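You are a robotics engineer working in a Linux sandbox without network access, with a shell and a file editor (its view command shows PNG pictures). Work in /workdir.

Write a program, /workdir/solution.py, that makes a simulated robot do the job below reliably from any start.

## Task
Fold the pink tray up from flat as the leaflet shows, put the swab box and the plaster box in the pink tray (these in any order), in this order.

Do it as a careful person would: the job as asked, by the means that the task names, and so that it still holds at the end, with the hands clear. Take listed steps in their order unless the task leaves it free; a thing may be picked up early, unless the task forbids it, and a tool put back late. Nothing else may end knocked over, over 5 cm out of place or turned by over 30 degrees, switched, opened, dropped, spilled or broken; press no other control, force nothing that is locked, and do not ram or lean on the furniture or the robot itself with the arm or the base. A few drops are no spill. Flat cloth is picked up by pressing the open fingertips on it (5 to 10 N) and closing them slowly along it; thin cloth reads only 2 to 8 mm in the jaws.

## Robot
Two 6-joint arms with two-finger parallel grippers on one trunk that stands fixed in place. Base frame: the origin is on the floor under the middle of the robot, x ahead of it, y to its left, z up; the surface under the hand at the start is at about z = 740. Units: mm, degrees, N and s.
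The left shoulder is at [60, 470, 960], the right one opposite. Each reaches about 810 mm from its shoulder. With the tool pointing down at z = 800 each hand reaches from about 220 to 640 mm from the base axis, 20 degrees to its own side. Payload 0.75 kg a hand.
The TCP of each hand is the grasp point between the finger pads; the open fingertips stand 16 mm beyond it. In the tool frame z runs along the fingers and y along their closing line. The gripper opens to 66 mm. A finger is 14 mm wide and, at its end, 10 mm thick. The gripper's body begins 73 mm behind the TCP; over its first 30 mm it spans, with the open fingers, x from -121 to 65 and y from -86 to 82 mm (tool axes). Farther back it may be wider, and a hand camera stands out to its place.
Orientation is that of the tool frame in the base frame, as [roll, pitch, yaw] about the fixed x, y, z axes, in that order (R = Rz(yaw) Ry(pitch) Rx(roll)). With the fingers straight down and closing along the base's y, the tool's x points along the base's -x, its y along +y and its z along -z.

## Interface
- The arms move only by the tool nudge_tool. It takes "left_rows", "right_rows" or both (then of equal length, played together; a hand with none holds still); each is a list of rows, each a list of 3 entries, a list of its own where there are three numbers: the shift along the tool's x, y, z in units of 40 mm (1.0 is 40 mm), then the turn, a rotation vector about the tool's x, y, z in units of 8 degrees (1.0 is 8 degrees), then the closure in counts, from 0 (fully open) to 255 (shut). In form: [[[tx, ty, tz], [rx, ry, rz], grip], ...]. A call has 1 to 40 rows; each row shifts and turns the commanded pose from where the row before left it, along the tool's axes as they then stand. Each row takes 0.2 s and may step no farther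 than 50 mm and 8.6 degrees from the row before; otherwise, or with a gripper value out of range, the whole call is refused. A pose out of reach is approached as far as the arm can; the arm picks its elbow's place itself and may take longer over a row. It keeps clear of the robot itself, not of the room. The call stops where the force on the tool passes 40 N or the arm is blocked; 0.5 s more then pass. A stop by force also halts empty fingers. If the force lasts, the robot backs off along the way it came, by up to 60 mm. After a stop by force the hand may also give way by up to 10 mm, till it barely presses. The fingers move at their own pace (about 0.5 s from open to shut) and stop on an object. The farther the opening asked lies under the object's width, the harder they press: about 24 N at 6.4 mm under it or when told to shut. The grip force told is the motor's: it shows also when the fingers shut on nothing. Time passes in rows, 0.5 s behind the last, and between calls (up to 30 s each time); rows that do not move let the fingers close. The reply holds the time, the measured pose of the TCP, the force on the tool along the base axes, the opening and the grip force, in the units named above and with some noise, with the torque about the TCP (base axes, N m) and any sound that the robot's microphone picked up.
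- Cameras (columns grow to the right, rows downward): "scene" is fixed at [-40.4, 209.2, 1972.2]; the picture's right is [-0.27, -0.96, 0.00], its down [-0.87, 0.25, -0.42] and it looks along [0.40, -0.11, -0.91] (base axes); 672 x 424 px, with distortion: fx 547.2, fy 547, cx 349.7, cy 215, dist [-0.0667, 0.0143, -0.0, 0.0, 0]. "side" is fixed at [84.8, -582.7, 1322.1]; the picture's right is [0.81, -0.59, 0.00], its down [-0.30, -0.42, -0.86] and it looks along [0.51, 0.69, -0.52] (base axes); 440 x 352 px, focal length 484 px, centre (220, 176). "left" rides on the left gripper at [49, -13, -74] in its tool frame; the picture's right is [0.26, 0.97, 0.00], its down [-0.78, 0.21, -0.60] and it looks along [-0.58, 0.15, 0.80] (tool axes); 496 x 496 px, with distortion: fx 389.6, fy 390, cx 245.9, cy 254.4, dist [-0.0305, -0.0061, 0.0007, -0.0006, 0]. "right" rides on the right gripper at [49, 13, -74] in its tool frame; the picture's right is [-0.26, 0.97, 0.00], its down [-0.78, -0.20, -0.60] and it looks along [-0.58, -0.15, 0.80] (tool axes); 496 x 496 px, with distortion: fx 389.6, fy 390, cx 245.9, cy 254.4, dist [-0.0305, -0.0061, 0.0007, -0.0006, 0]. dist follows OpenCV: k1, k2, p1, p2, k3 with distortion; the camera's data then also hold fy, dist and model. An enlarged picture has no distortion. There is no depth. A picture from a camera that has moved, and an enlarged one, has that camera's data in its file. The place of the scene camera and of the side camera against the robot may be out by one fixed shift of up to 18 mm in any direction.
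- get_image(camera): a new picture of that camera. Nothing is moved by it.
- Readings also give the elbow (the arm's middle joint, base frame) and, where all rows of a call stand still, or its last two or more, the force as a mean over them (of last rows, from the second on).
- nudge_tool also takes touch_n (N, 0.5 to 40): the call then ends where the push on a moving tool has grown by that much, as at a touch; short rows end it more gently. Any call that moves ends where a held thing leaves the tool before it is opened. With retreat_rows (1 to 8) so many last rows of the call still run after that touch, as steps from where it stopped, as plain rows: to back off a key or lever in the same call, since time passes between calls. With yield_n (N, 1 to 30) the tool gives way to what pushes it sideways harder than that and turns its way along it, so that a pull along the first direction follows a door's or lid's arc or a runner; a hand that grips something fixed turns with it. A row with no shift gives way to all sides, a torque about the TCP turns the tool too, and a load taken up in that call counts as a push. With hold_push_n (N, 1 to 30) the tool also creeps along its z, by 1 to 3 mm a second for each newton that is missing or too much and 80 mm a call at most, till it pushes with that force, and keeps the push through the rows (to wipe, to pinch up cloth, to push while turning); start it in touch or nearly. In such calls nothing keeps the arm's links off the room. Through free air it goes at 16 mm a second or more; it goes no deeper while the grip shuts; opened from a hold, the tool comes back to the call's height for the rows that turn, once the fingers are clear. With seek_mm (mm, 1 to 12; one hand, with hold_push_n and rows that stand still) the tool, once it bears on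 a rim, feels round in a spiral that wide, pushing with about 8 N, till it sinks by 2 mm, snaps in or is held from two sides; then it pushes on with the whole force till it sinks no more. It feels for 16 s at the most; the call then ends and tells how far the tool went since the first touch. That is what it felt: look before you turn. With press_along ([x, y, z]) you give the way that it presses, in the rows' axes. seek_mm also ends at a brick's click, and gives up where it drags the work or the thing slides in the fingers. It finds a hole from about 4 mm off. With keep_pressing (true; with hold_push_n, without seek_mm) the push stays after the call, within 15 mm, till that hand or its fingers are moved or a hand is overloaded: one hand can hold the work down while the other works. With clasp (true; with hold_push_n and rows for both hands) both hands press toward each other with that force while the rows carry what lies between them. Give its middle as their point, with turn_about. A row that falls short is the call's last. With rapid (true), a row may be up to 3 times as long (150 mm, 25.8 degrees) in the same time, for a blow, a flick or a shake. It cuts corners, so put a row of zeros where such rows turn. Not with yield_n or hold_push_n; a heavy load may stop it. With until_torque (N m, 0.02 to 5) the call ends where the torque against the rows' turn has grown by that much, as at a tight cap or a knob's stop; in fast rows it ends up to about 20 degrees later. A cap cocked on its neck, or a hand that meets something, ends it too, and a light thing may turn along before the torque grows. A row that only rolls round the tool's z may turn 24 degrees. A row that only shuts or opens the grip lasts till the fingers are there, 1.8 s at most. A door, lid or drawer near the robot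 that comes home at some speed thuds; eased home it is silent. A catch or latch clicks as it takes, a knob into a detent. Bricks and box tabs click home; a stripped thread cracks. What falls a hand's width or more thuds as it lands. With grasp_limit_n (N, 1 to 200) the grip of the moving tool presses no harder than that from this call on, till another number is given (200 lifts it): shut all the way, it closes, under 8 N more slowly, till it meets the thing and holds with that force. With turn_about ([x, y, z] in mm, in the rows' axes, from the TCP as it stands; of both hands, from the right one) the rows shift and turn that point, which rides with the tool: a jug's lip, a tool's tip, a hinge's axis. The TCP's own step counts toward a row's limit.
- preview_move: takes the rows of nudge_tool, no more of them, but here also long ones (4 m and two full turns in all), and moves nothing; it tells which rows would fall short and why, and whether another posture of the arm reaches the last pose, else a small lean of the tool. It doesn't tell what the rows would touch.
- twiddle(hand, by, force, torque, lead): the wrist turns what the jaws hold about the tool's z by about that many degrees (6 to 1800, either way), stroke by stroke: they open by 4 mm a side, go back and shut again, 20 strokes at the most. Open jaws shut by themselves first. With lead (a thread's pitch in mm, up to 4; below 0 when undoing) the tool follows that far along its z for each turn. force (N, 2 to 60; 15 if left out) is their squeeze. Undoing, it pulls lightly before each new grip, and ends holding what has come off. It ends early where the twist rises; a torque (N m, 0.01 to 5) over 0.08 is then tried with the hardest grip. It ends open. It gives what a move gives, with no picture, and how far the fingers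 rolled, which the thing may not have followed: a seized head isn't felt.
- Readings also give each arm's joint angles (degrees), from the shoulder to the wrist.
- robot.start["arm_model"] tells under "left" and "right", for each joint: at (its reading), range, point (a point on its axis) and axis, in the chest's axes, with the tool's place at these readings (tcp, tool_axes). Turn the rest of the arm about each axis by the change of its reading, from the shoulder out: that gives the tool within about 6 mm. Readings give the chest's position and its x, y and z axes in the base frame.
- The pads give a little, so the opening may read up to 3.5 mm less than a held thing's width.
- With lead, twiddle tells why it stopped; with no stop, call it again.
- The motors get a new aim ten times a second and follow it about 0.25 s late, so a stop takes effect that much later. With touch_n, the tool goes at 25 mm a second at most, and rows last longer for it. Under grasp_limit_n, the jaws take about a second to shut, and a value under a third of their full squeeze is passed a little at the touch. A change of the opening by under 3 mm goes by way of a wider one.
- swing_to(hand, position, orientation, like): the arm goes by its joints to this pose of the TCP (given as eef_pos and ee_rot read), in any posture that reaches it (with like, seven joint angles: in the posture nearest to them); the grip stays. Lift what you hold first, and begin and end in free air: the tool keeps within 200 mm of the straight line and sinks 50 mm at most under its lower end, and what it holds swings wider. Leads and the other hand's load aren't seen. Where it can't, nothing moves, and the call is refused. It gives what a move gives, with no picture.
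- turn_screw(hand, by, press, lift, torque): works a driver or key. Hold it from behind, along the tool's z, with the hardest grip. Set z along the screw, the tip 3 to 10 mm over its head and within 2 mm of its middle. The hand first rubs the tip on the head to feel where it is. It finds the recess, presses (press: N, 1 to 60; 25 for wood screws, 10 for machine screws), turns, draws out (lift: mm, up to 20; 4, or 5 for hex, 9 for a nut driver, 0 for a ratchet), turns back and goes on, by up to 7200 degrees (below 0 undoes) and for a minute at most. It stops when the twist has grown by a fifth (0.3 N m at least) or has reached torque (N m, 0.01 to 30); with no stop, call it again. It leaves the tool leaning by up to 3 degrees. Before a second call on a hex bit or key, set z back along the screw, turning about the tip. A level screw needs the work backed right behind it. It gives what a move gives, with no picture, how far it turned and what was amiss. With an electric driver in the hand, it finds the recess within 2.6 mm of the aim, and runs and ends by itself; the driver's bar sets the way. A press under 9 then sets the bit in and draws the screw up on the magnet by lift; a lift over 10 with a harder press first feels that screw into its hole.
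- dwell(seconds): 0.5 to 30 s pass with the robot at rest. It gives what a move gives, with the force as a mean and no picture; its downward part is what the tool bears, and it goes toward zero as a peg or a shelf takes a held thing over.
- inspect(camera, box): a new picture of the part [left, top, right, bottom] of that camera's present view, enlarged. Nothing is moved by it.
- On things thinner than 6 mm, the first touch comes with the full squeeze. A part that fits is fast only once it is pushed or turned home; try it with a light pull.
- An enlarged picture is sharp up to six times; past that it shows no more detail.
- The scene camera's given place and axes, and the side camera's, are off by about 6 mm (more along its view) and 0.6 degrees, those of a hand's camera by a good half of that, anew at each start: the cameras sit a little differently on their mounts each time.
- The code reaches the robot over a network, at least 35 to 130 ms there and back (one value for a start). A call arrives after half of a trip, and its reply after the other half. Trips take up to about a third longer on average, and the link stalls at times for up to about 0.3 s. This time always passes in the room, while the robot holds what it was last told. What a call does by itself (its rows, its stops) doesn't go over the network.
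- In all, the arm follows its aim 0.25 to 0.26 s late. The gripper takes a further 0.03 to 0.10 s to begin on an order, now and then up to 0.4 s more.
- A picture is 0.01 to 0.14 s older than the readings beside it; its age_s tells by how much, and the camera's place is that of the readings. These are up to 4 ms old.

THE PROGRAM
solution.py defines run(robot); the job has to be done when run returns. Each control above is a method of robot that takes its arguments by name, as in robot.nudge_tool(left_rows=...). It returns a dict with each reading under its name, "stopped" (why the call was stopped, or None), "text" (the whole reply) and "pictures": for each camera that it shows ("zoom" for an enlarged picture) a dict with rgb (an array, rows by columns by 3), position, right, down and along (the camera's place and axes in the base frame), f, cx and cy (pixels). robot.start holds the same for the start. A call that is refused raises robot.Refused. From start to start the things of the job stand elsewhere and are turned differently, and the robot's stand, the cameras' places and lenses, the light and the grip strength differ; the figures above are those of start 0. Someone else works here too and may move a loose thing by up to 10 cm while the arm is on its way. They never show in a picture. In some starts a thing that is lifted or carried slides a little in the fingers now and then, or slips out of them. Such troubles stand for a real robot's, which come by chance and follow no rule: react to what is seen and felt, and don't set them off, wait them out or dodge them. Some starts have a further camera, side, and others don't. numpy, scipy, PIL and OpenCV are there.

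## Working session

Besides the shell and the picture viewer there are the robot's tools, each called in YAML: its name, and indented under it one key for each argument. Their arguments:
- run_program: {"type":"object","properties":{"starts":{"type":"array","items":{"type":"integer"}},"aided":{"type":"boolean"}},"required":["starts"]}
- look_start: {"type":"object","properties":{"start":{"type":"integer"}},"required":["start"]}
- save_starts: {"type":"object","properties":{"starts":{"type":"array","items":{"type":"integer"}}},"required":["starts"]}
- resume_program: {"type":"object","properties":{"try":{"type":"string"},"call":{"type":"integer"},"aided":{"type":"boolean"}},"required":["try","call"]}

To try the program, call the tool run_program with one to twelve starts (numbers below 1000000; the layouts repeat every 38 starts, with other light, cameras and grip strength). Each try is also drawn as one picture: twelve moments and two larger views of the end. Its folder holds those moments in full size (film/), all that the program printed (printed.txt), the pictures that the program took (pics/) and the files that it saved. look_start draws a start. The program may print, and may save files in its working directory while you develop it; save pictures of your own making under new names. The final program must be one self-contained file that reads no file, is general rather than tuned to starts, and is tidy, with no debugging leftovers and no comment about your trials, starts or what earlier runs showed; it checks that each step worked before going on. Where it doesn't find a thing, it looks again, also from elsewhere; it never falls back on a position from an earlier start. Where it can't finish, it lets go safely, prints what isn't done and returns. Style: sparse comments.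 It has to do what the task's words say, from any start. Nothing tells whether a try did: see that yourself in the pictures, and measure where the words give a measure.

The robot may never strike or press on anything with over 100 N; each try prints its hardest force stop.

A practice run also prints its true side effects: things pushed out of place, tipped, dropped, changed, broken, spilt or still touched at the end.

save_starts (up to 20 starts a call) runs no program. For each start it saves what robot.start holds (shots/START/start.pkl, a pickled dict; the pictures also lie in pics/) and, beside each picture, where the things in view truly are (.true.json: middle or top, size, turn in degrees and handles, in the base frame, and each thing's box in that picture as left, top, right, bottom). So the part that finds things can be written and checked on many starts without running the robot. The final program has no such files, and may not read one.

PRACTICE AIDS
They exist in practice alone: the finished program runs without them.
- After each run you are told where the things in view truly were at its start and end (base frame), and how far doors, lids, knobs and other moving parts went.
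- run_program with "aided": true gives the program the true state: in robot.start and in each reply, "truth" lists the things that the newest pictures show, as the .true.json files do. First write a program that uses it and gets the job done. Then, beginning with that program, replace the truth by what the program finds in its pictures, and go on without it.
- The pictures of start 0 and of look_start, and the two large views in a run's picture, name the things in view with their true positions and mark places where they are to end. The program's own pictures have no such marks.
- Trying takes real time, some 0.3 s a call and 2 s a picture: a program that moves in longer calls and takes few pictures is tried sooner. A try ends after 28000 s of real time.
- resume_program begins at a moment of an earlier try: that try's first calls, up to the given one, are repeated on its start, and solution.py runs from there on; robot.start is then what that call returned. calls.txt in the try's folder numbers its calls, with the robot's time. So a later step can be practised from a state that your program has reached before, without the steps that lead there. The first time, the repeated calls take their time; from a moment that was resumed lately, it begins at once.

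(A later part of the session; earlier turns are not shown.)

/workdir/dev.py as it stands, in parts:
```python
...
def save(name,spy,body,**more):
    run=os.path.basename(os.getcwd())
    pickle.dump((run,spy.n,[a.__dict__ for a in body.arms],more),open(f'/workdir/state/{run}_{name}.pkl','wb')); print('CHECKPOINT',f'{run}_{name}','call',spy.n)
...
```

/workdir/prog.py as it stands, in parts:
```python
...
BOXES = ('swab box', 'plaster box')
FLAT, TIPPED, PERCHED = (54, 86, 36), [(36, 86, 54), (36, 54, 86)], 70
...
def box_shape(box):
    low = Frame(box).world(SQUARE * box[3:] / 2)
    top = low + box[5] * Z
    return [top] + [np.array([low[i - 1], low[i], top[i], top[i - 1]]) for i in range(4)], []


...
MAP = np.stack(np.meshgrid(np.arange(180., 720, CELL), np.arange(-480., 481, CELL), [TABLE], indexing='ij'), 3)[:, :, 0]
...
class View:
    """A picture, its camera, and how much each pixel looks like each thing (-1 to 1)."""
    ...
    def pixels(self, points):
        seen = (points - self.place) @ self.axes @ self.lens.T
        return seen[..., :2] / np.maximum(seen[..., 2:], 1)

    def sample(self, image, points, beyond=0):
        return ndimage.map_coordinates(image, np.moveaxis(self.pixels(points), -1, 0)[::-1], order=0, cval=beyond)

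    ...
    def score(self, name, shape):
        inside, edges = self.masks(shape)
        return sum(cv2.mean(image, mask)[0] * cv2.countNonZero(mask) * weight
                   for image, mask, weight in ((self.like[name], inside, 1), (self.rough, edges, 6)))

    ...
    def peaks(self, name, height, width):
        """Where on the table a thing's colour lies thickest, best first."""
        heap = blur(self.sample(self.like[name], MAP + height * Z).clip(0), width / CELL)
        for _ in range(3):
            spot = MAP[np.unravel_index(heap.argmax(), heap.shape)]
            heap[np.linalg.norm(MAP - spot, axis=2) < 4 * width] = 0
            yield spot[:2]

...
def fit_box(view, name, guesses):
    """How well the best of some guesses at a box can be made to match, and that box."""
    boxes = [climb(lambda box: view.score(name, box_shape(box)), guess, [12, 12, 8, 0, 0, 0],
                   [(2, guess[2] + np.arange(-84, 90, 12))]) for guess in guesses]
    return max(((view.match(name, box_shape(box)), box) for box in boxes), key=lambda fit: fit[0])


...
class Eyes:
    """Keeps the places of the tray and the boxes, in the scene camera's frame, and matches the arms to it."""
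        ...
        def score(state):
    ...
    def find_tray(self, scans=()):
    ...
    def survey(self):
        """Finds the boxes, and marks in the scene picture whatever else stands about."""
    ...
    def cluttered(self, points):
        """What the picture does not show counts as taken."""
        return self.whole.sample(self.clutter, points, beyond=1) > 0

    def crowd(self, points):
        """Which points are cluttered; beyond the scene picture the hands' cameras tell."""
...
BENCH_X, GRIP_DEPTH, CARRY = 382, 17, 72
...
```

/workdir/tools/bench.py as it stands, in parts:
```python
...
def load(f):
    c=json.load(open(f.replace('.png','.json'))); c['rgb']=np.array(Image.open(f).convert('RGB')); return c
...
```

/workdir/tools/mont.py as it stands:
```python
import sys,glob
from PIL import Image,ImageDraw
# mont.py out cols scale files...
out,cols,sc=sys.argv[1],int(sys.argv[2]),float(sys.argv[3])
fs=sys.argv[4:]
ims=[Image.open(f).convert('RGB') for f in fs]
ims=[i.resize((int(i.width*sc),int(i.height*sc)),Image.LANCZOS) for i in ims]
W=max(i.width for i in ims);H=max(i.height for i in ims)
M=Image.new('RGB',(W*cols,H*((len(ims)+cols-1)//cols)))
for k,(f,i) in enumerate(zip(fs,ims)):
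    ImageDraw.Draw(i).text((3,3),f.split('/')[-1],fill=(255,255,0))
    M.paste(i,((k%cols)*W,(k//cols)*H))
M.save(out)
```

View /workdir/view/m.png

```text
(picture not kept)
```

```bash
cd /workdir && cat src/a_core.py
```

```text
"""Folds the pink tray from its flat blank and packs the two boxes into it."""
import itertools
import re

import cv2
import numpy as np
from scipy import ndimage
from scipy.spatial.transform import Rotation

TABLE = 740.
X, Y, Z = np.eye(3)
TCP, TIP = 0 * Z, 16 * Z
SIGNS = (-1, 1)


class Trouble(Exception):
    """A step cannot go on."""


class OutOfReach(Trouble):
    pass


def turn(degrees):
    return Rotation.from_rotvec(np.radians(degrees)).as_matrix()


def turn_of(matrix):
    return np.degrees(Rotation.from_matrix(matrix).as_rotvec())


def sin(degrees):
    return np.sin(np.radians(degrees))


def cos(degrees):
    return np.cos(np.radians(degrees))


def about_y(a):
    return np.array([[cos(a), 0, sin(a)], [0, 1, 0], [-sin(a), 0, cos(a)]])


def about_z(a):
    return np.array([[cos(a), -sin(a), 0], [sin(a), cos(a), 0], [0, 0, 1]])


def unit(vector):
    return vector / np.linalg.norm(vector)


class Frame:
    """A place on the table with axes u and v. Side -1 mirrors u, so that one stroke serves both arms."""

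    def __init__(self, pose, side=1):
        self.pose, self.side = np.array(pose[:3], float), side
        self.origin = np.array([pose[0], pose[1], TABLE])
        self.axes = about_z(pose[2]) * [side, 1, 1]

    def __call__(self, *point):
        return self.world(np.array(point, float))

    def world(self, points):
        return self.origin + points @ self.axes.T

    def local(self, points):
        return (points - self.origin) @ self.axes

    def tool(self, heading, lean_u=0, lean_v=0):
        """Fingers down, camera side toward heading, wrist leaning by so many degrees."""
        return self.axes @ turn([-lean_v, lean_u, 0]) @ about_z(heading) * [1, -self.side, -1]


def corner(tool, toward=-Z):
    """The corner or edge of the shut fingertips that lies farthest toward a direction."""
    return TIP + np.clip(toward @ tool * 30, -1, 1) * [6.5, 8.5, 0]


# ---------------------------------------------------------------- arms

UPPER_ARM, FOREARM, HAND = np.array([59.5, 0, 300]), 300., 199.8
LOWEST = np.array([-170, -100, 16, -150, 6, -171])
HIGHEST = np.array([170, 67, 172, 150, 122, 171])
GIVE = np.array([.34, .16, .16, .9, .29, 1.8])
PLAY = np.array([.08, .85, .2, .2, .25, .2])
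DRAG = np.array([.07, .16, .2, .08, .12, .05])
HAND_BODY = np.array([(x, y, -78) for x in range(-130, 81, 15) for y in range(-90, 91, 15) if min(abs(x), abs(y)) < 36])


def chain(q):
    """Joint places and axes, TCP and tool axes, all from the shoulder."""
    waist = about_z(q[0])
    upper = waist @ about_y(q[1])
    fore = upper @ about_y(q[2])
    rolled = fore @ about_z(q[3])
    tool = rolled @ about_y(q[4]) @ about_z(q[5])
    elbow = upper @ UPPER_ARM
    wrist = elbow + FOREARM * fore[:, 2]
    places = np.array([0 * Z, 0 * Z, elbow, elbow, wrist, wrist])
    axes = np.array([Z, waist[:, 1], waist[:, 1], fore[:, 2], rolled[:, 1], tool[:, 2]])
    return places, axes, wrist + HAND * tool[:, 2], tool


def joints_for(tcp, tool):
    wrist = tcp - HAND * tool[:, 2]
    upper = np.linalg.norm(UPPER_ARM)
    bend = (wrist @ wrist - upper ** 2 - FOREARM ** 2) / (2 * upper * FOREARM)
    bend = np.degrees(np.arccos(np.clip(bend, -1, 1)))
    waist, slope, inner, crank = np.degrees(np.arctan2(
        [wrist[1], np.hypot(*wrist[:2]), FOREARM * sin(bend), UPPER_ARM[0]],
        [wrist[0], wrist[2], upper + FOREARM * cos(bend), UPPER_ARM[2]]))
    m = (about_z(waist) @ about_y(slope - inner + bend)).T @ tool
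    hand = np.arctan2([m[1, 2], np.hypot(m[0, 2], m[1, 2]), m[2, 1]], [m[0, 2], m[2, 2], -m[2, 0]])
    return np.r_[waist, slope - inner - crank, bend + crank, np.degrees(hand)]


def torques(q, force, torque=np.zeros(3)):
    places, axes, tcp, _ = chain(q)
    return np.cross(axes, tcp - places) @ force / 1000 + axes @ torque


def weight_torques(q):
    places, axes, _, tool = chain(q)
    masses = ((8, places[2] / 2, 1), (7.5, (places[2] + places[4]) / 2, 2), (10, places[4] + 110 * tool[:, 2], 4))
    arms = sum(n * (np.arange(6) <= last)[:, None] * (middle - places) for n, middle, last in masses)
    return (axes * np.cross(arms, -Z)).sum(1) / 1000


class Arm:
    """Plans in true coordinates and offsets joint errors, play and softness in its commands."""

    def __init__(self, name, reply):
        self.name = name
        self.side = -1 if name == 'left' else 1
        self.shoulder = np.array(reply['chest position']) + [60, -470 * self.side, 0]
        self.gaze = np.array(reply['pictures'][name]['along'])
        self.errors = np.zeros(21)
        self.play, self.slack, self.plan = PLAY.copy(), np.zeros(6), []
        self.pin, self.woods = None, []
        self.read(reply)
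        self.gaze = self.gaze @ self.read_pose[1]
        self.command = self.sent = self.aim = self.q
        self.bend = np.zeros(6)
        self.opening, self.push = self.told = self.width, np.zeros(3)

    def read(self, reply):
        get = lambda key: np.array(reply[f'{self.name}_{key}'], float)
        self.read_pose = get('eef_pos'), Rotation.from_euler('xyz', get('ee_rot'), degrees=True).as_matrix()
        self.q = joints_for(self.read_pose[0] - self.shoulder, self.read_pose[1])
        self.force, self.torque, self.width = get('contact_force'), get('ft_torque'), float(get('width'))

    def pose(self, q=None, errors=None):
        q = self.q if q is None else q
        e = self.errors if errors is None else errors
        tcp, tool = chain(q + e[:6] + e[6:12] * weight_torques(q))[2:]
        return self.shoulder + e[12:15] + tcp, tool

    def point(self, at=TIP, q=None):
        tcp, tool = self.pose(q)
        return tcp + tool @ at

    def solve(self, point, tool, at=TIP, give=22):
        """Joint angles; where the arm is too short the wrist leans up to give degrees toward the shoulder."""
        e = self.errors
        axis = unit(np.cross(point - self.shoulder, Z))
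        for lean in np.arange(0, give + .1, .25):
            leaning = turn(lean * axis) @ tool
            q = joints_for(point - leaning @ at - self.shoulder - e[12:15], leaning)
            q = q - e[:6] - e[6:12] * weight_torques(q)
            if q[1] < HIGHEST[1] - 2 and q[2] > LOWEST[2] + 5:
                break
        return q

    def outline(self, point, tool):
        """Points that stand for the gripper and the forearm."""
        places, _, tcp, tool = chain(self.solve(point, tool))
        links = np.linspace(tcp, places[4], 8), np.linspace(places[4], places[2], 8)
        return self.shoulder + np.concatenate([tcp + HAND_BODY @ tool.T, *links])

    def reaches(self, q, margin=0):
        return bool((q > LOWEST + margin).all() and (q < HIGHEST - margin).all())

    def add(self, q, opening=None, push=None):
        if not self.reaches(q):
            raise OutOfReach(f'the {self.name} hand cannot reach its work')
        self.aim = q
        self.opening = self.opening if opening is None else opening
        self.push = self.push if push is None else np.array(push, float)
        self.plan.append((q, self.opening, self.push))

    def line(self, point=None, tool=None, at=TIP, opening=None, push=None, step=20, rows=1):
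        start, before, opened, pushed = self.point(at, self.aim), self.pose(self.aim)[1], self.opening, self.push
        shift = 0 * start if point is None else point - start
        spin = 0 * start if tool is None else turn_of(before.T @ tool)
        more = 0 * start if push is None else push - pushed
        rows = int(np.ceil(max(rows, np.linalg.norm(shift) / step, np.linalg.norm(spin) / 5, np.linalg.norm(more) / 4)))
        for k in np.arange(1, rows + 1) / rows:
            self.add(self.solve(start + k * shift, before @ turn(k * spin), at),
                     None if opening is None else opened + k * (opening - opened), pushed + k * more)

    def swing(self, point, tool, at=TIP, opening=None):
        """A quick straight move through free air; the hand turns the way its joints allow."""
        start, first, last = self.point(at, self.aim), self.aim, self.solve(point, tool, at)
        change = np.abs(last - first)
        rows = int(np.ceil(max(1, np.linalg.norm(point - start) / 28, change[:3].max() / 4, change.max() / 6)))
        for k in np.arange(1, rows + 1) / rows:
            between = self.pose(first + k * (last - first))[1]
            self.add(self.solve(start + k * (point - start), between, at), opening, 0 * Z)

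    def rise(self, height, step=15):
        point, self.pin = self.point(q=self.aim), None
        if self.push.any():
            point = self.point()
            self.line(point, push=self.push * Z, rows=2)
            self.line(point + Z, push=0 * Z, rows=3)
        if point[2] < TABLE + height:
            self.line(np.r_[point[:2], TABLE + height], step=step)

    def wait(self, rows):
        for _ in range(rows):
            self.add(self.aim)

    def row(self, q, opening, push):
        bend = GIVE * torques(q, push)
        loading = (bend - self.bend) * (np.abs(bend) > np.abs(self.bend))
        self.slack = np.clip(self.slack + (q - self.sent + loading) / (.3 if push.any() else .12), -1, 1)
        self.sent, self.bend, self.told = q, bend, (opening, push)
        command = q + bend + (self.play + DRAG) * self.slack
        place, axes = chain(self.command)[2:]
        while True:
            tcp, tool = chain(command)[2:]
            shift, spin = (tcp - place) @ axes / 40, turn_of(axes.T @ tool) / 8
            if np.linalg.norm(shift) < 1.2 and np.linalg.norm(spin) < 1.05:
                break
            command = command + .1 * (self.command - command)
        self.command = command
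        return [shift.tolist(), spin.tolist(), int(np.clip(round(255 * (1 - opening / 66)), 0, 255))]

    def forget(self):
        """Drops what is planned but not yet sent."""
        self.plan = []
        self.aim, self.opening, self.push = self.sent, *self.told

    def learn(self, cut_short):
        if cut_short:
            self.command = self.sent = self.q
            self.slack, self.bend, self.told = np.zeros(6), np.zeros(6), (self.told[0], np.zeros(3))
            self.forget()
        if cut_short or self.push.any():
            return
        bent = GIVE * torques(self.q, self.force, self.torque)
        miss = (self.q - bent - self.command + self.play * self.slack) / (1 + (bent / .4) ** 2)
        self.command = self.command + .3 * miss
        self.play = np.clip(self.play - .1 * miss * self.slack, 0, 1.5)


class Body:
    def __init__(self, robot):
        self.robot, self.clicks = robot, 0
        self.arms = Arm('left', robot.start), Arm('right', robot.start)

    def on(self, side):
        return self.arms[int(side > 0)]

    def call(self, control, **arguments):
        try:
            reply = getattr(self.robot, control)(**arguments)
        except self.robot.Refused as refusal:
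            raise Trouble(f'{control} was refused ({refusal})')
        self.clicks += sum(line.count('click') for line in reply['text'].splitlines() if line.startswith('heard'))
        return reply

    def move(self, harmless=None, jolts=2, firm=False):
        """Plays both arms' plans together. It goes on after a jolt to a pinning finger or to a firm stroke."""
        busy = [arm for arm in self.arms if arm.plan]
        length = max((len(arm.plan) for arm in busy), default=0)
        plans = {arm: arm.plan + arm.plan[-1:] * (length - len(arm.plan)) for arm in busy}
        for arm in busy:
            arm.plan = []
        for first in range(0, length, 40):
            rows = {f'{arm.name}_rows': [arm.row(*step) for step in plans[arm][first:first + 40]] for arm in busy}
            reply = self.call('nudge_tool', **rows)
            cut_short = reply['stopped'] or ('out of reach' in reply['text'] and 'out of reach')
            for arm in self.arms:
                arm.read(reply)
                if reply['stopped'] or arm in busy:
                    arm.learn(cut_short)
            if not cut_short:
                continue
            holder = next((arm for arm in self.arms if arm.pin), None)
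            if holder and jolts:
                for share in .25, .5, .75, 1:
                    holder.add(holder.pin[0], 0, share * holder.pin[1])
                self.move(jolts=0)
                jolt = re.search(r'row (\d+) \((\w+) hand\): the force', cut_short)
                if jolt and holder not in busy and (firm or jolt[2] == holder.name):
                    for step in plans[busy[0]][first + int(jolt[1]) - 1:]:
                        busy[0].add(*step)
                    return self.move(harmless, jolts - 1, firm and jolt[2] == holder.name)
            if harmless and harmless in cut_short:
                return False
            raise Trouble(f'a move was cut short ({cut_short})')
        return True
```

```bash
cd /workdir && cat > tools/refit.py <<'E'
import sys,json,glob,numpy as np,cv2
from PIL import Image
sys.path.insert(0,'/workdir')
from prog import *
def pic(f):
    d=json.load(open(f[:-4]+'.json')); d['rgb']=np.array(Image.open(f).convert('RGB')); return d
if __name__=='__main__':
    P='/workdir/runs/071_start1032/pics/'; woods=[]; tiles=[]
    for n in ('002_scene','003_zoom','004_zoom','026_scene'): View(pic(P+n+'.png'),woods)
    for n in ('028','074','087','100','114','128','136'):
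        v=View(pic(P+n+'_zoom.png'),woods); name='plaster box'
        spot=next(v.peaks(name,30,18))
        m,b=fit_box(v,name,[np.r_[spot,0,FLAT]])
        t=[fit_box(v,name,[np.r_[b[:3],s]]) for s in TIPPED]
        print(n,round(m,2),b.round(0),[(round(a,2),c.round(0)) for a,c in t], round(v.score(name,box_shape(b))), [round(v.score(name,box_shape(c))) for a,c in t])
        im=pic(P+n+'_zoom.png')['rgb'].copy()
        for bb,col in((b,(0,255,0)),(t[1][1],(0,0,255))):
            for face in box_shape(bb)[0]: cv2.polylines(im,[v.pixels(face).round().astype(np.int32)],True,col,1)
        tiles.append(np.vstack([cv2.resize(im,(260,260)),cv2.resize(np.dstack([np.uint8((v.like[name]+1)*127)]*3),(260,260))]))
    Image.fromarray(np.hstack(tiles)).save('/workdir/view/m.png')
E
python tools/refit.py
```

```text
028 0.79 [ 528. -101.   91.   54.   86.   36.] [(np.float64(0.55), array([ 528., -106.,   88.,   36.,   86.,   54.])), (np.float64(0.85), array([ 513., -105.,   95.,   36.,   54.,   86.]))] 15176 [12362, 10326]
074 0.77 [ 528. -101.   91.   54.   86.   36.] [(np.float64(0.52), array([ 528., -106.,   89.,   36.,   86.,   54.])), (np.float64(0.83), array([ 513., -106.,   95.,   36.,   54.,   86.]))] 15129 [12439, 10307]
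087 0.77 [ 528. -101.  -88.   54.   86.   36.] [(np.float64(0.53), array([ 528., -106.,  -93.,   36.,   86.,   54.])), (np.float64(0.86), array([ 513., -106.,  -86.,   36.,   54.,   86.]))] 15100 [12368, 10303]
100 0.77 [ 528. -101.   91.   54.   86.   36.] [(np.float64(0.53), array([ 528., -106.,   89.,   36.,   86.,   54.])), (np.float64(0.85), array([ 513., -105.,   95.,   36.,   54.,   86.]))] 15134 [12439, 10322]
114 0.77 [ 528. -101.  -88.   54.   86.   36.] [(np.float64(0.53), array([ 528., -106.,  -93.,   36.,   86.,   54.])), (np.float64(0.86), array([ 513., -106.,  -86.,   36.,   54.,   86.]))] 15096 [12364, 10303]
128 0.77 [ 527. -101.  -89.   54.   86.   36.] [(np.float64(0.54), array([ 527., -105.,  -91.,   36.,   86.,   54.])), (np.float64(0.9), array([ 512., -105.,  -89.,   36.,   54.,   86.]))] 15281 [12541, 10423]
136 0.77 [ 527. -101.  -89.   54.   86.   36.] [(np.float64(0.53), array([ 527., -106.,  -93.,   36.,   86.,   54.])), (np.float64(0.83), array([ 513., -105.,  -84.,   36.,   54.,   86.]))] 15287 [12560, 10449]
```

View /workdir/view/m.png

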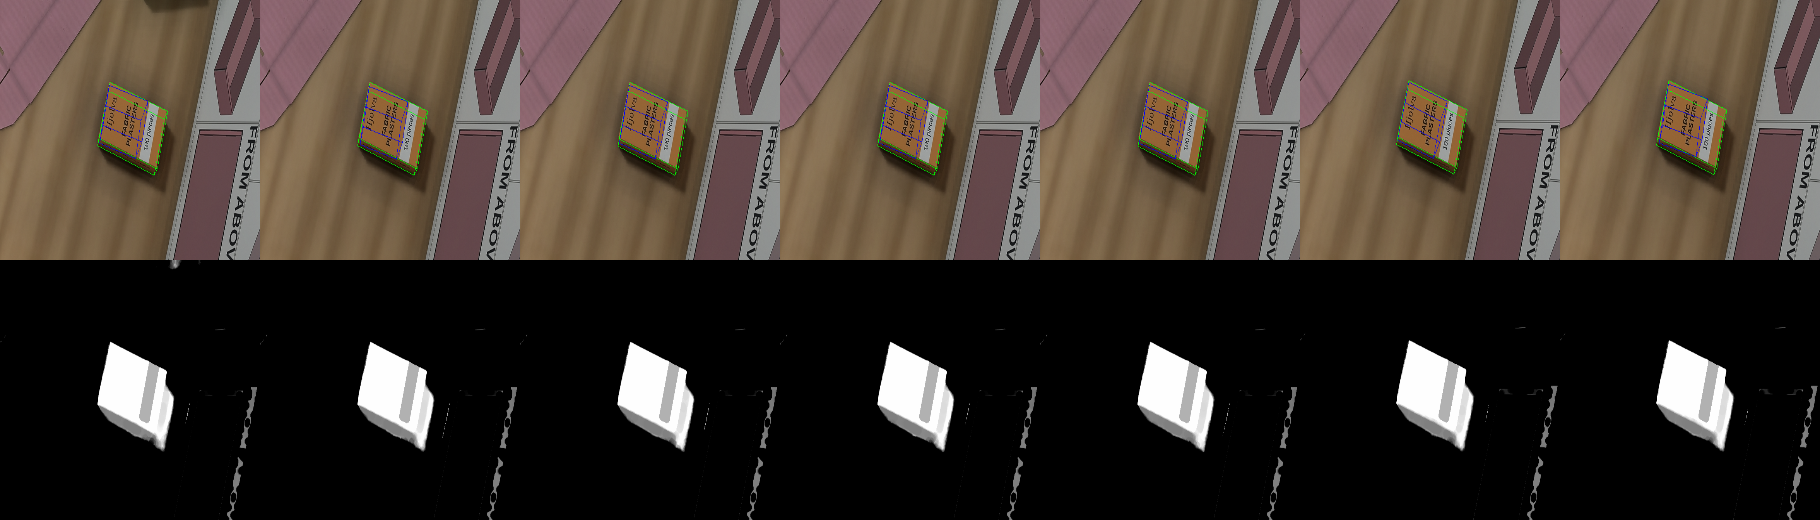

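```bash
cd /workdir && grep -H "boxes" runs/06[2-9]*/log.txt | grep -E " 36 (86 54|54 86)\]| t[1-9][0-9]" | cut -c1-220 | head -50
```

```text
runs/062_start7/log.txt:    boxes [542 99 -27 54 86 36] m0.56 d[6 3 -25] z767 t90 [570 -163 -58 54 86 36] m0.96 d[-0 -2 1] z758 t0
runs/062_start7/log.txt:    boxes [541 98 -27 54 86 36] m0.56 d[5 2 -25] z767 t90 [570 -163 -59 54 86 36] m0.97 d[-0 -3 0] z758 t0
runs/062_start7/log.txt:    boxes [542 99 -27 54 86 36] m0.56 d[5 2 -25] z767 t90 [570 -163 -58 54 86 36] m0.97 d[-1 -3 1] z758 t0
runs/062_start7/log.txt:    boxes [542 99 -27 54 86 36] m0.56 d[5 2 -25] z767 t90 [570 -163 -59 54 86 36] m0.97 d[-1 -3 0] z758 t0
runs/062_start7/log.txt:    boxes [542 99 -27 54 86 36] m0.56 d[6 3 -25] z767 t90 [571 -163 -58 54 86 36] m0.97 d[-0 -2 1] z758 t0
runs/062_start7/log.txt:    boxes [406 -3 -67 54 86 36] m0.54 d[5 4 3] z769 t90 [570 -163 -58 54 86 36] m0.98 d[-0 -2 1] z758 t0
runs/062_start7/log.txt:    boxes [409 -10 -75 54 86 36] m0.68 d[7 -3 38] z769 t90 [421 -83 -86 54 86 36] m0.98 d[4 -1 -0] z760 t0
runs/063_start16/log.txt:    boxes [411 1 90 36 86 54] m0.36 d[4 -1 0] z760 t0 [413 -73 -86 36 86 54] m0.37 d[2 1 1] z760 t0
runs/063_start196/log.txt:    boxes [368 18 -94 36 86 54] m0.27 d[2 2 89] z789 t90 [549 -102 90 54 86 36] m0.98 d[1 -1 1] z758 t0
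runs/063_start196/log.txt:    boxes [362 15 -95 36 86 54] m0.47 d[1 1 -90] z788 t90 [547 -102 -91 54 86 36] m0.96 d[-3 -1 1] z758 t0
runs/063_start196/log.txt:    boxes [362 15 -95 36 86 54] m0.47 d[1 1 -90] z788 t90 [547 -102 89 54 86 36] m0.96 d[-3 -1 1] z758 t0
runs/063_start196/log.txt:    boxes [353 13 -98 36 86 54] m0.32 d[-4 1 89] z788 t90 [546 -100 89 54 86 36] m0.97 d[-4 -2 -0] z758 t0
runs/063_start196/log.txt:    boxes [353 13 -98 36 86 54] m0.32 d[-4 3 89] z788 t90 [546 -100 89 54 86 36] m0.97 d[-4 0 -0] z758 t0
runs/063_start196/log.txt:    boxes [342 10 -98 36 86 54] m0.36 d[-8 2 89] z788 t90 [544 -99 88 54 86 36] m0.99 d[-7 -1 -0] z758 t0
runs/063_start196/log.txt:    boxes [326 18 -93 36 86 54] m0.45 d[-5 2 89] z788 t90 [354 -57 87 54 86 36] m0.99 d[-3 0 -1] z760 t0
runs/063_start203/log.txt:    boxes [394 79 -89 36 86 54] m0.53 d[-1 -0 -80] z769 t90 [556 -123 21 54 86 36] m0.98 d[1 -0 -0] z758 t0
runs/063_start203/log.txt:    boxes [394 80 -91 36 86 54] m0.68 d[0 -0 48] z769 t90 [409 12 88 54 86 36] m0.99 d[2 -1 -0] z760 t0
runs/064_start144/log.txt:    boxes [551 272 -49 54 86 36] m0.97 d[0 -1 0] z758 t0 [483 -176 114 36 54 86] m0.66 d[-12 21 -89] z758 t0
runs/064_start223/log.txt:    boxes [397 123 88 36 86 54] m0.49 d[-6 -1 -0] z760 t0 [559 -85 4 54 86 36] m0.98 d[-1 -0 -0] z758 t0
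runs/064_start223/log.txt:    boxes [398 121 89 36 86 54] m0.48 d[-4 -1 1] z760 t0 [403 49 88 36 86 54] m0.36 d[-4 0 -0] z760 t0
runs/066_start144/log.txt:    boxes [402 81 -88 54 86 36] m0.98 d[4 3 -0] z760 t0 [486 -178 112 36 54 86] m0.65 d[-14 21 89] z758 t0
runs/066_start309/log.txt:    boxes [400 -21 93 36 86 54] m0.54 d[-1 -3 0] z760 t0 [411 -91 95 36 86 54] m0.43 d[1 -1 1] z760 t0
runs/066_start313/log.txt:    boxes [567 5 55 54 86 36] m0.87 d[1 -0 0] z758 t0 [418 -145 -81 36 86 54] m0.62 d[2 -2 5] z760 t0
runs/066_start313/log.txt:    boxes [417 -72 87 54 86 36] m0.66 d[4 -2 -3] z760 t0 [415 -148 -85 36 86 54] m0.67 d[-2 -1 3] z760 t0
runs/066_start315/log.txt:    boxes [393 155 -91 36 86 54] m0.37 d[2 3 -1] z760 t0 [391 81 91 54 86 36] m0.99 d[1 2 0] z760 t0
runs/066_start326/log.txt:    boxes [386 64 88 36 86 54] m0.50 d[-4 0 0] z760 t0 [390 -12 88 36 86 54] m0.31 d[-3 -1 -0] z760 t0
runs/067_start359/log.txt:    boxes [568 148 -19 54 86 36] m0.95 d[0 3 1] z758 t0 [580 -136 13 36 86 54] m0.09 d[10 5 81] z758 t0
runs/067_start360/log.txt:    boxes [412 56 90 36 86 54] m0.61 d[-4 -0 1] z760 t0 [581 -151 -50 54 86 36] m0.99 d[0 -1 -1] z758 t0
runs/067_start360/log.txt:    boxes [412 55 90 36 86 54] m0.62 d[-5 -1 1] z760 t0 [410 -17 89 36 86 54] m0.48 d[-4 -2 0] z760 t0
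runs/068_start268/log.txt:    boxes [589 -64 170 36 86 54] m0.57 d[-6 -1 -2] z758 t0 [556 -202 -13 54 86 36] m0.98 d[2 0 0] z758 t0
runs/069_start389/log.txt:    boxes [415 -53 89 54 86 36] m0.92 d[4 -3 -0] z760 t0 [414 -123 92 36 86 54] m0.58 d[4 -1 2] z760 t0
```

```bash
cd /workdir && cat > tools/refit2.py <<'E'
import sys,os,glob,numpy as np
sys.path.insert(0,'/workdir'); sys.path.insert(0,'/workdir/tools')
from refit import *
from multiprocessing import Pool
def one(run):
    P=f'/workdir/runs/{run}/pics/'; woods=[]; out=[]
    for f in sorted(glob.glob(P+'*_scene.png'))[1:]:
        n=int(os.path.basename(f).split('_')[0]); zs=[P+f'{n+k:03d}_zoom.png' for k in (1,2)]
        if not all(map(os.path.exists,zs)): continue
        if len(woods)<6: View(pic(f),woods); View(pic(f),woods)
        if n<10: continue
        for name,z in zip(BOXES,zs):
            v=View(pic(z),list(woods))
            m,b=fit_box(v,name,[np.r_[next(v.peaks(name,30,18)),0,FLAT]])
            if m<.85:
                t,c=fit_box(v,name,[np.r_[b[:3],s] for s in TIPPED])
                if t>m+.04: out.append(f"{run} {os.path.basename(z)} {name[:5]} flat {m:.2f} tip {t:.2f} {c.round().astype(int)} ratio {v.score(name,box_shape(c))/v.score(name,box_shape(b)):.2f} {'OLD' if t>m+.12 else ''}")
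    return out
if __name__=='__main__':
    with Pool(2) as p:
        for o in p.imap(one,sys.argv[1:]): print('\n'.join(o[-5:]))
E
time python tools/refit2.py 062_start7 063_start203 063_start196 063_start16 064_start144 066_start144 066_start309 066_start313 066_start315 066_start326 067_start359 067_start360 068_start268 069_start389 071_start1032
```

```text
062_start7 374_zoom.png swab  flat 0.53 tip 0.91 [535  92 -14  36  86  54] ratio 1.41 OLD
062_start7 399_zoom.png swab  flat 0.53 tip 0.91 [535  92 -14  36  86  54] ratio 1.41 OLD
062_start7 462_zoom.png swab  flat 0.53 tip 0.91 [535  92 -14  36  86  54] ratio 1.41 OLD
062_start7 476_zoom.png swab  flat 0.52 tip 0.90 [402 -10 -79  36  86  54] ratio 1.39 OLD
062_start7 490_zoom.png swab  flat 0.64 tip 0.93 [401 -10 -79  36  86  54] ratio 1.25 OLD
063_start203 428_zoom.png swab  flat 0.44 tip 0.81 [394  78 -90  36  86  54] ratio 1.46 OLD
063_start203 442_zoom.png swab  flat 0.73 tip 0.90 [393  79  89  36  86  54] ratio 1.12 OLD
063_start196 432_zoom.png swab  flat 0.39 tip 0.93 [360  16 -94  36  86  54] ratio 1.66 OLD
063_start196 447_zoom.png swab  flat 0.39 tip 0.90 [352  13 -97  36  86  54] ratio 1.65 OLD
063_start196 454_zoom.png swab  flat 0.39 tip 0.90 [352  13 -97  36  86  54] ratio 1.65 OLD
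063_start196 469_zoom.png swab  flat 0.32 tip 0.89 [341  10  83  36  86  54] ratio 1.70 OLD
063_start196 484_zoom.png swab  flat 0.39 tip 0.87 [320  19 -94  36  86  54] ratio 1.59 OLD
063_start16 334_zoom.png swab  flat 0.68 tip 0.96 [412   1  90  36  86  54] ratio 1.19 OLD
063_start16 335_zoom.png plast flat 0.82 tip 0.93 [415 -75 -87  36  86  54] ratio 1.06 


066_start309 336_zoom.png plast flat 0.77 tip 0.84 [412 -95 -86  36  86  54] ratio 1.03 
066_start309 348_zoom.png plast flat 0.77 tip 0.84 [411 -95 -86  36  86  54] ratio 1.03 
066_start309 373_zoom.png plast flat 0.77 tip 0.84 [410 -95 -87  36  86  54] ratio 1.04 
066_start309 391_zoom.png swab  flat 0.56 tip 0.80 [398 -22  93  36  86  54] ratio 1.22 OLD
066_start309 392_zoom.png plast flat 0.53 tip 0.75 [408 -92  92  36  86  54] ratio 1.22 OLD
066_start313 382_zoom.png plast flat 0.82 tip 0.95 [ 418 -146  -82   36   86   54] ratio 0.98 OLD
066_start313 401_zoom.png plast flat 0.81 tip 0.93 [ 416 -148   96   36   86   54] ratio 0.97 
066_start315 362_zoom.png swab  flat 0.66 tip 0.83 [392 155 -89  36  86  54] ratio 1.13 OLD
066_start326 377_zoom.png swab  flat 0.70 tip 0.97 [388  63  89  36  86  54] ratio 1.16 OLD
066_start326 378_zoom.png plast flat 0.72 tip 0.94 [390 -12  87  36  86  54] ratio 1.14 OLD
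067_start359 359_zoom.png plast flat 0.43 tip 0.56 [ 567 -129  -67   36   86   54] ratio 1.19 OLD
067_start359 380_zoom.png plast flat 0.42 tip 0.55 [ 567 -130  -66   36   86   54] ratio 1.18 OLD
067_start359 401_zoom.png plast flat 0.24 tip 0.51 [ 566 -129  -66   36   86   54] ratio 1.29 OLD
067_start359 474_zoom.png plast flat 0.43 tip 0.55 [ 567 -129  -66   36   86   54] ratio 1.18 OLD
067_start359 559_zoom.png swab  flat 0.32 tip 0.39 [401  59 -92  36  86  54] ratio 1.16 
067_start360 387_zoom.png swab  flat 0.70 tip 0.97 [411  56  90  36  86  54] ratio 1.13 OLD
067_start360 406_zoom.png swab  flat 0.71 tip 0.97 [411  55  92  36  86  54] ratio 1.11 OLD
067_start360 407_zoom.png plast flat 0.69 tip 0.97 [410 -17  90  36  86  54] ratio 1.19 OLD

069_start389 365_zoom.png plast flat 0.80 tip 0.94 [ 414 -124   95   36   86   54] ratio 0.98 OLD
069_start389 384_zoom.png plast flat 0.80 tip 0.93 [ 414 -125   92   36   86   54] ratio 0.98 OLD
071_start1032 087_zoom.png plast flat 0.79 tip 0.86 [ 513 -105  -87   36   54   86] ratio 0.68 
071_start1032 100_zoom.png plast flat 0.80 tip 0.85 [ 513 -105  -87   36   54   86] ratio 0.69 
071_start1032 114_zoom.png plast flat 0.80 tip 0.86 [ 513 -105  -87   36   54   86] ratio 0.69 
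071_start1032 128_zoom.png plast flat 0.80 tip 0.87 [ 513 -105  -87   36   54   86] ratio 0.69 
071_start1032 136_zoom.png plast flat 0.80 tip 0.87 [ 513 -105  -87   36   54   86] ratio 0.69 
real	1m27.172s
user	2m26.577s
sys	0m8.095s
```

```bash
cd /workdir && cat tools/clutter.py | head -40; cat > tools/rebench.py <<'E'
import sys,os,glob,numpy as np,types
sys.path.insert(0,'/workdir'); sys.path.insert(0,'/workdir/tools')
from refit import *
run=sys.argv[1]; P=f'/workdir/runs/{run}/pics/'
files=sorted(glob.glob(P+'*.png')); sc=[f for f in files if 'scene' in f][1:]
class B: arms=[]
e=Eyes(B()); n=int(os.path.basename(sc[1]).split('_')[0])
seq=iter([sc[0],P+'003_zoom.png',sc[1],P+f'{n+1:03d}_zoom.png',P+f'{n+2:03d}_zoom.png'])
def call(c,**k):
    d=pic(next(seq)); return {'pictures':{'scene':d,'zoom':d}}
e.body.call=call; e.find_tray(); e.survey(); print(e.tray[:3],e.boxes)
band=MAP[np.abs(MAP[:,0,0]-BENCH_X-30)<110]; pts=band+50*Z
taken,shown=e.cluttered(pts),e.whole.sample(np.ones_like(e.clutter),pts)>0
rows=[taken.copy(),shown]
hv=[f for f in files if ('left' in f or 'right' in f) and n<int(os.path.basename(f).split('_')[0])<n+13][:int(sys.argv[2])]; print(hv)
for f in hv:
    v=View(pic(f),[]); s=v.sample(v.strange&(v.like['tray']<=0),pts,beyond=1); rows.append(s); taken&=shown|s
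rows.append(taken); crowd=np.minimum(taken.sum(0),6)
print(''.join(map(str,crowd[::2])))
for y in np.r_[-85:-19:10,20:91:10]: print(y,round(crowd@np.exp((200-np.abs(band[0,:,1]-y))/35)+(y/40)**2,1),end=' | ')
im=np.vstack([np.vstack([np.uint8(r[::-1,::-1])*255,np.full((2,r.shape[1]),128,np.uint8)]) for r in rows])
im=cv2.resize(im,None,fx=3,fy=3,interpolation=0); c=cv2.resize(e.clutter*255,(1100,im.shape[0]))
Image.fromarray(np.hstack([im,c])).save('/workdir/view/m.png')
E
python tools/rebench.py 071_start1032 2
```

```text
import json,glob,numpy as np,re,os
REF={'black travel pack':(427,-420),'sale burst':(480,325),'figure two tile':(287,352),'figure zero tile':(287,487),'figure seven tile':(287,419),'yellow travel pack':(422,-535),'yellow lane ticket':(287,-502),'figure rail':(392,520),'white travel pack':(532,-420),'sign foot':(507,520),'black lane ticket':(287,-577),'blue travel pack':(527,-535)}
OFF={}
for s in range(98):
    for f in glob.glob(f'/workdir/shots/{s}/pics/*.true.json'):
        d=json.load(open(f)); d=d if isinstance(d,list) else d.get('things',d)
        for t in d:
            if t['name'] in REF: OFF.setdefault(s%38,set()).add(tuple(int(x) for x in np.round((np.array(t['centre'][:2])-REF[t['name']])/10)*10))
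OFF={k:sorted(v) for k,v in OFF.items()}
if __name__=='__main__':
    print(OFF)
    rows=[]
    for d in sorted(glob.glob('/workdir/runs/06[0-9]_start*')):
        s=int(d.split('start')[1])
        if not os.path.exists(d+'/calls.log') or s%38 not in OFF: continue
        ox,oy=OFF[s%38][0]
        b=re.search(r'bench \[(\S+) (\S+)',open(d+'/log.txt').read())
        R=[];L=[]
        for l in open(d+'/calls.log'):
            m=re.match(r'\d+ (roll_flap|lift_edge):\d+ ([lr])\[(\S+) (\S+) (\S+)\] e\[(\S+) (\S+) (\S+)\] F\[\S+ \S+ (\S+)\] w0 \| \[(\S+) (\S+)',l)
            if m and m[1]=='roll_flap' and float(m[5])<40:
                y=float(m[11])-float(m[3])
                if m[2]=='r': R.append((round(y-(-378+oy)),int(m[5]),int(m[8]),int(m[9])))
                else: L.append((round(269+oy-y),round(480+ox-float(m[10])),int(m[5]),int(m[8])))
        rows.append((min(R)[0] if R else 999,d.split('/')[-1],(ox,oy),b and b[2],R[:2],L[:1]))
    for r in sorted(rows)[:22]: print(*r[1:])
    print('left')
    for r in sorted(rows,key=lambda r:r[5][0][0] if r[5] else 999)[:12]: print(*r[1:])
[ 323.024    2.88  -117.2  ] {'swab box': array([532.288,  69.408, -65.408,  54.   ,  86.   ,  36.   ]), 'plaster box': array([ 527.424, -100.64 ,  -88.96 ,   54.   ,   86.   ,   36.   ])}
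['/workdir/runs/071_start1032/pics/031_right.png', '/workdir/runs/071_start1032/pics/033_right.png']
6666666666666200000000000000000000000000000000000000000000000000000000000000000000000000000000265655444446666666666666666
-85 8.6 | -75 6.9 | -65 5.5 | -55 4.6 | -45 4.0 | -35 3.7 | -25 3.8 | 20 10.5 | 30 14.1 | 40 18.9 | 50 25.3 | 60 33.8 | 70 45.1 | 80 59.9 | 90 79.4 | 
```

View /workdir/view/m.png

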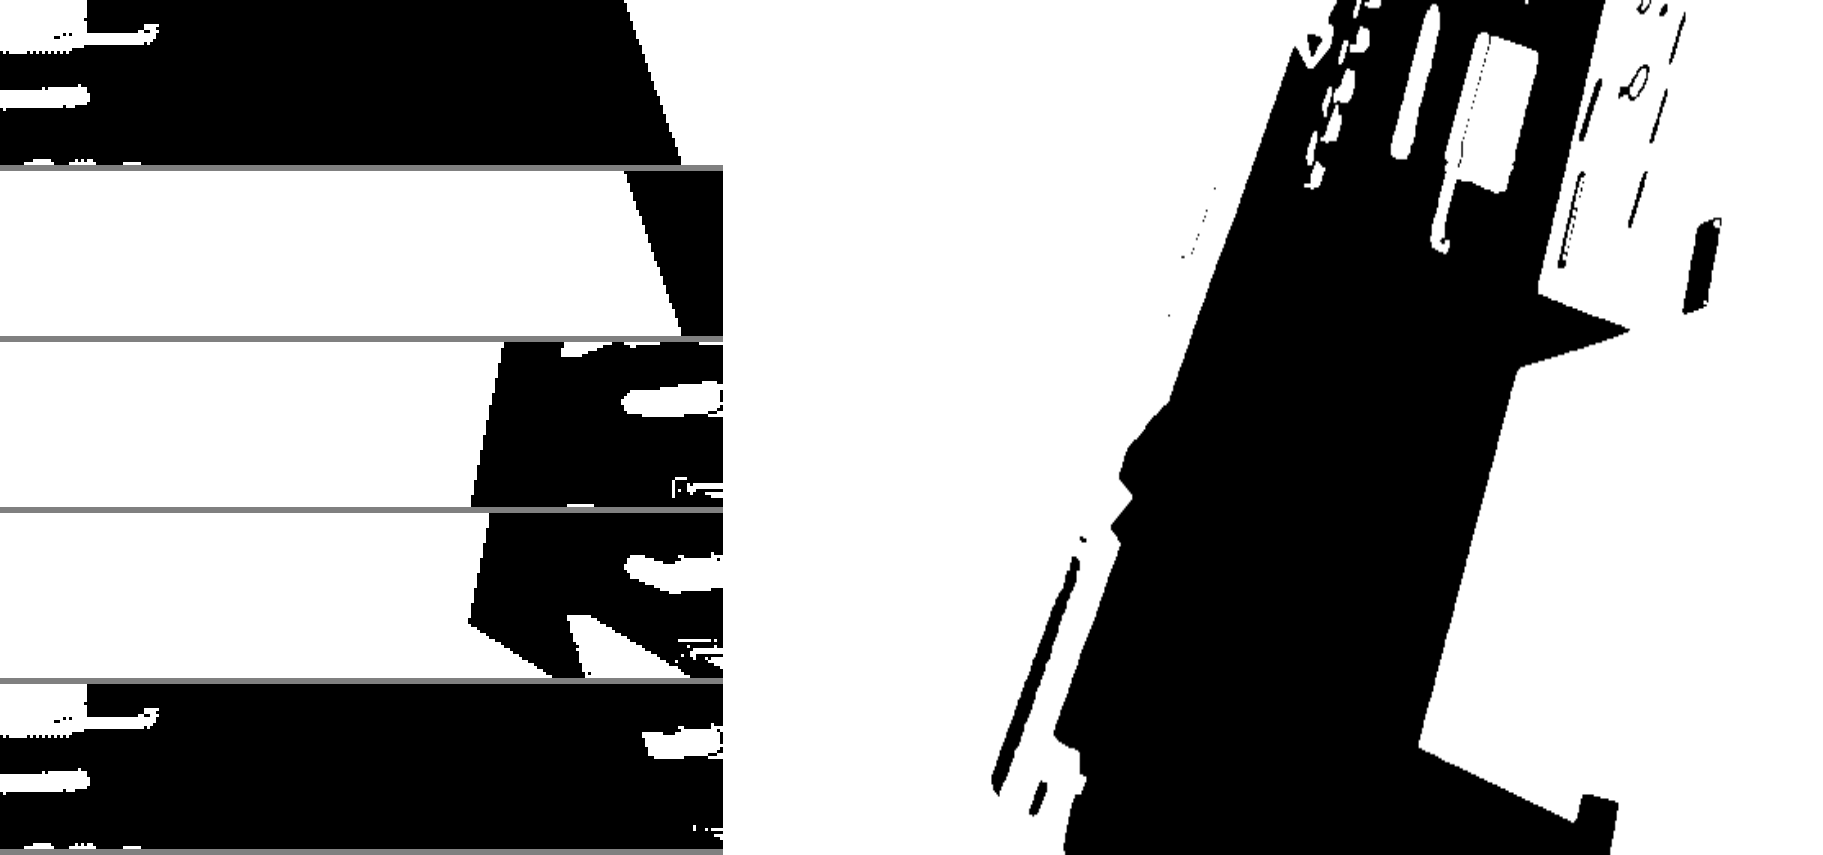

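```bash
cd /workdir && sed -e 's/^e.body.call=call;/import prog; fb=prog.fit_box; prog.fit_box=lambda v,n,g:(lambda r:(r[0]+.1*(len(g)==2 and n=="plaster box"),r[1]))(fb(v,n,g))\ne.body.call=call;/' tools/rebench.py > tools/rebench_t.py && python tools/rebench_t.py 071_start1032 2; cat tools/sub.py; python tools/mont.py view/m.png 4 0.7 $(for s in 1030 1032 1035 1037 1040 1042 1046 1049 1051 1054 1057 1062; do ls runs/071_start$s/pics/*_zoom.png | tail -1; done)
```

```text
[ 323.024    2.88  -117.2  ] {'swab box': array([532.288,  69.408, -65.408,  54.   ,  86.   ,  36.   ]), 'plaster box': array([ 513.504, -104.864,  -86.24 ,   36.   ,   54.   ,   86.   ])}
['/workdir/runs/071_start1032/pics/031_right.png', '/workdir/runs/071_start1032/pics/033_right.png']
6666666666666200000000000000000000000000000000000000000000000000000000000000000000000000000000265655444446666666666666666
-85 71.6 | -75 54.2 | -65 41.1 | -55 31.3 | -45 24.1 | -35 18.8 | -25 15.2 | 20 13.6 | 30 16.4 | 40 20.7 | 50 26.7 | 60 34.8 | 70 45.8 | 80 60.4 | 90 79.8 | def sub(f,pairs):
    s=open(f).read()
    for a,b in pairs:
        assert s.count(a)==1,(s.count(a),a)
        s=s.replace(a,b)
    open(f,'w').write(s)
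def between(f,a,b,new):
    s=open(f).read(); i=s.index(a); j=s.index(b,i); open(f,'w').write(s[:i]+new+s[j:])
```

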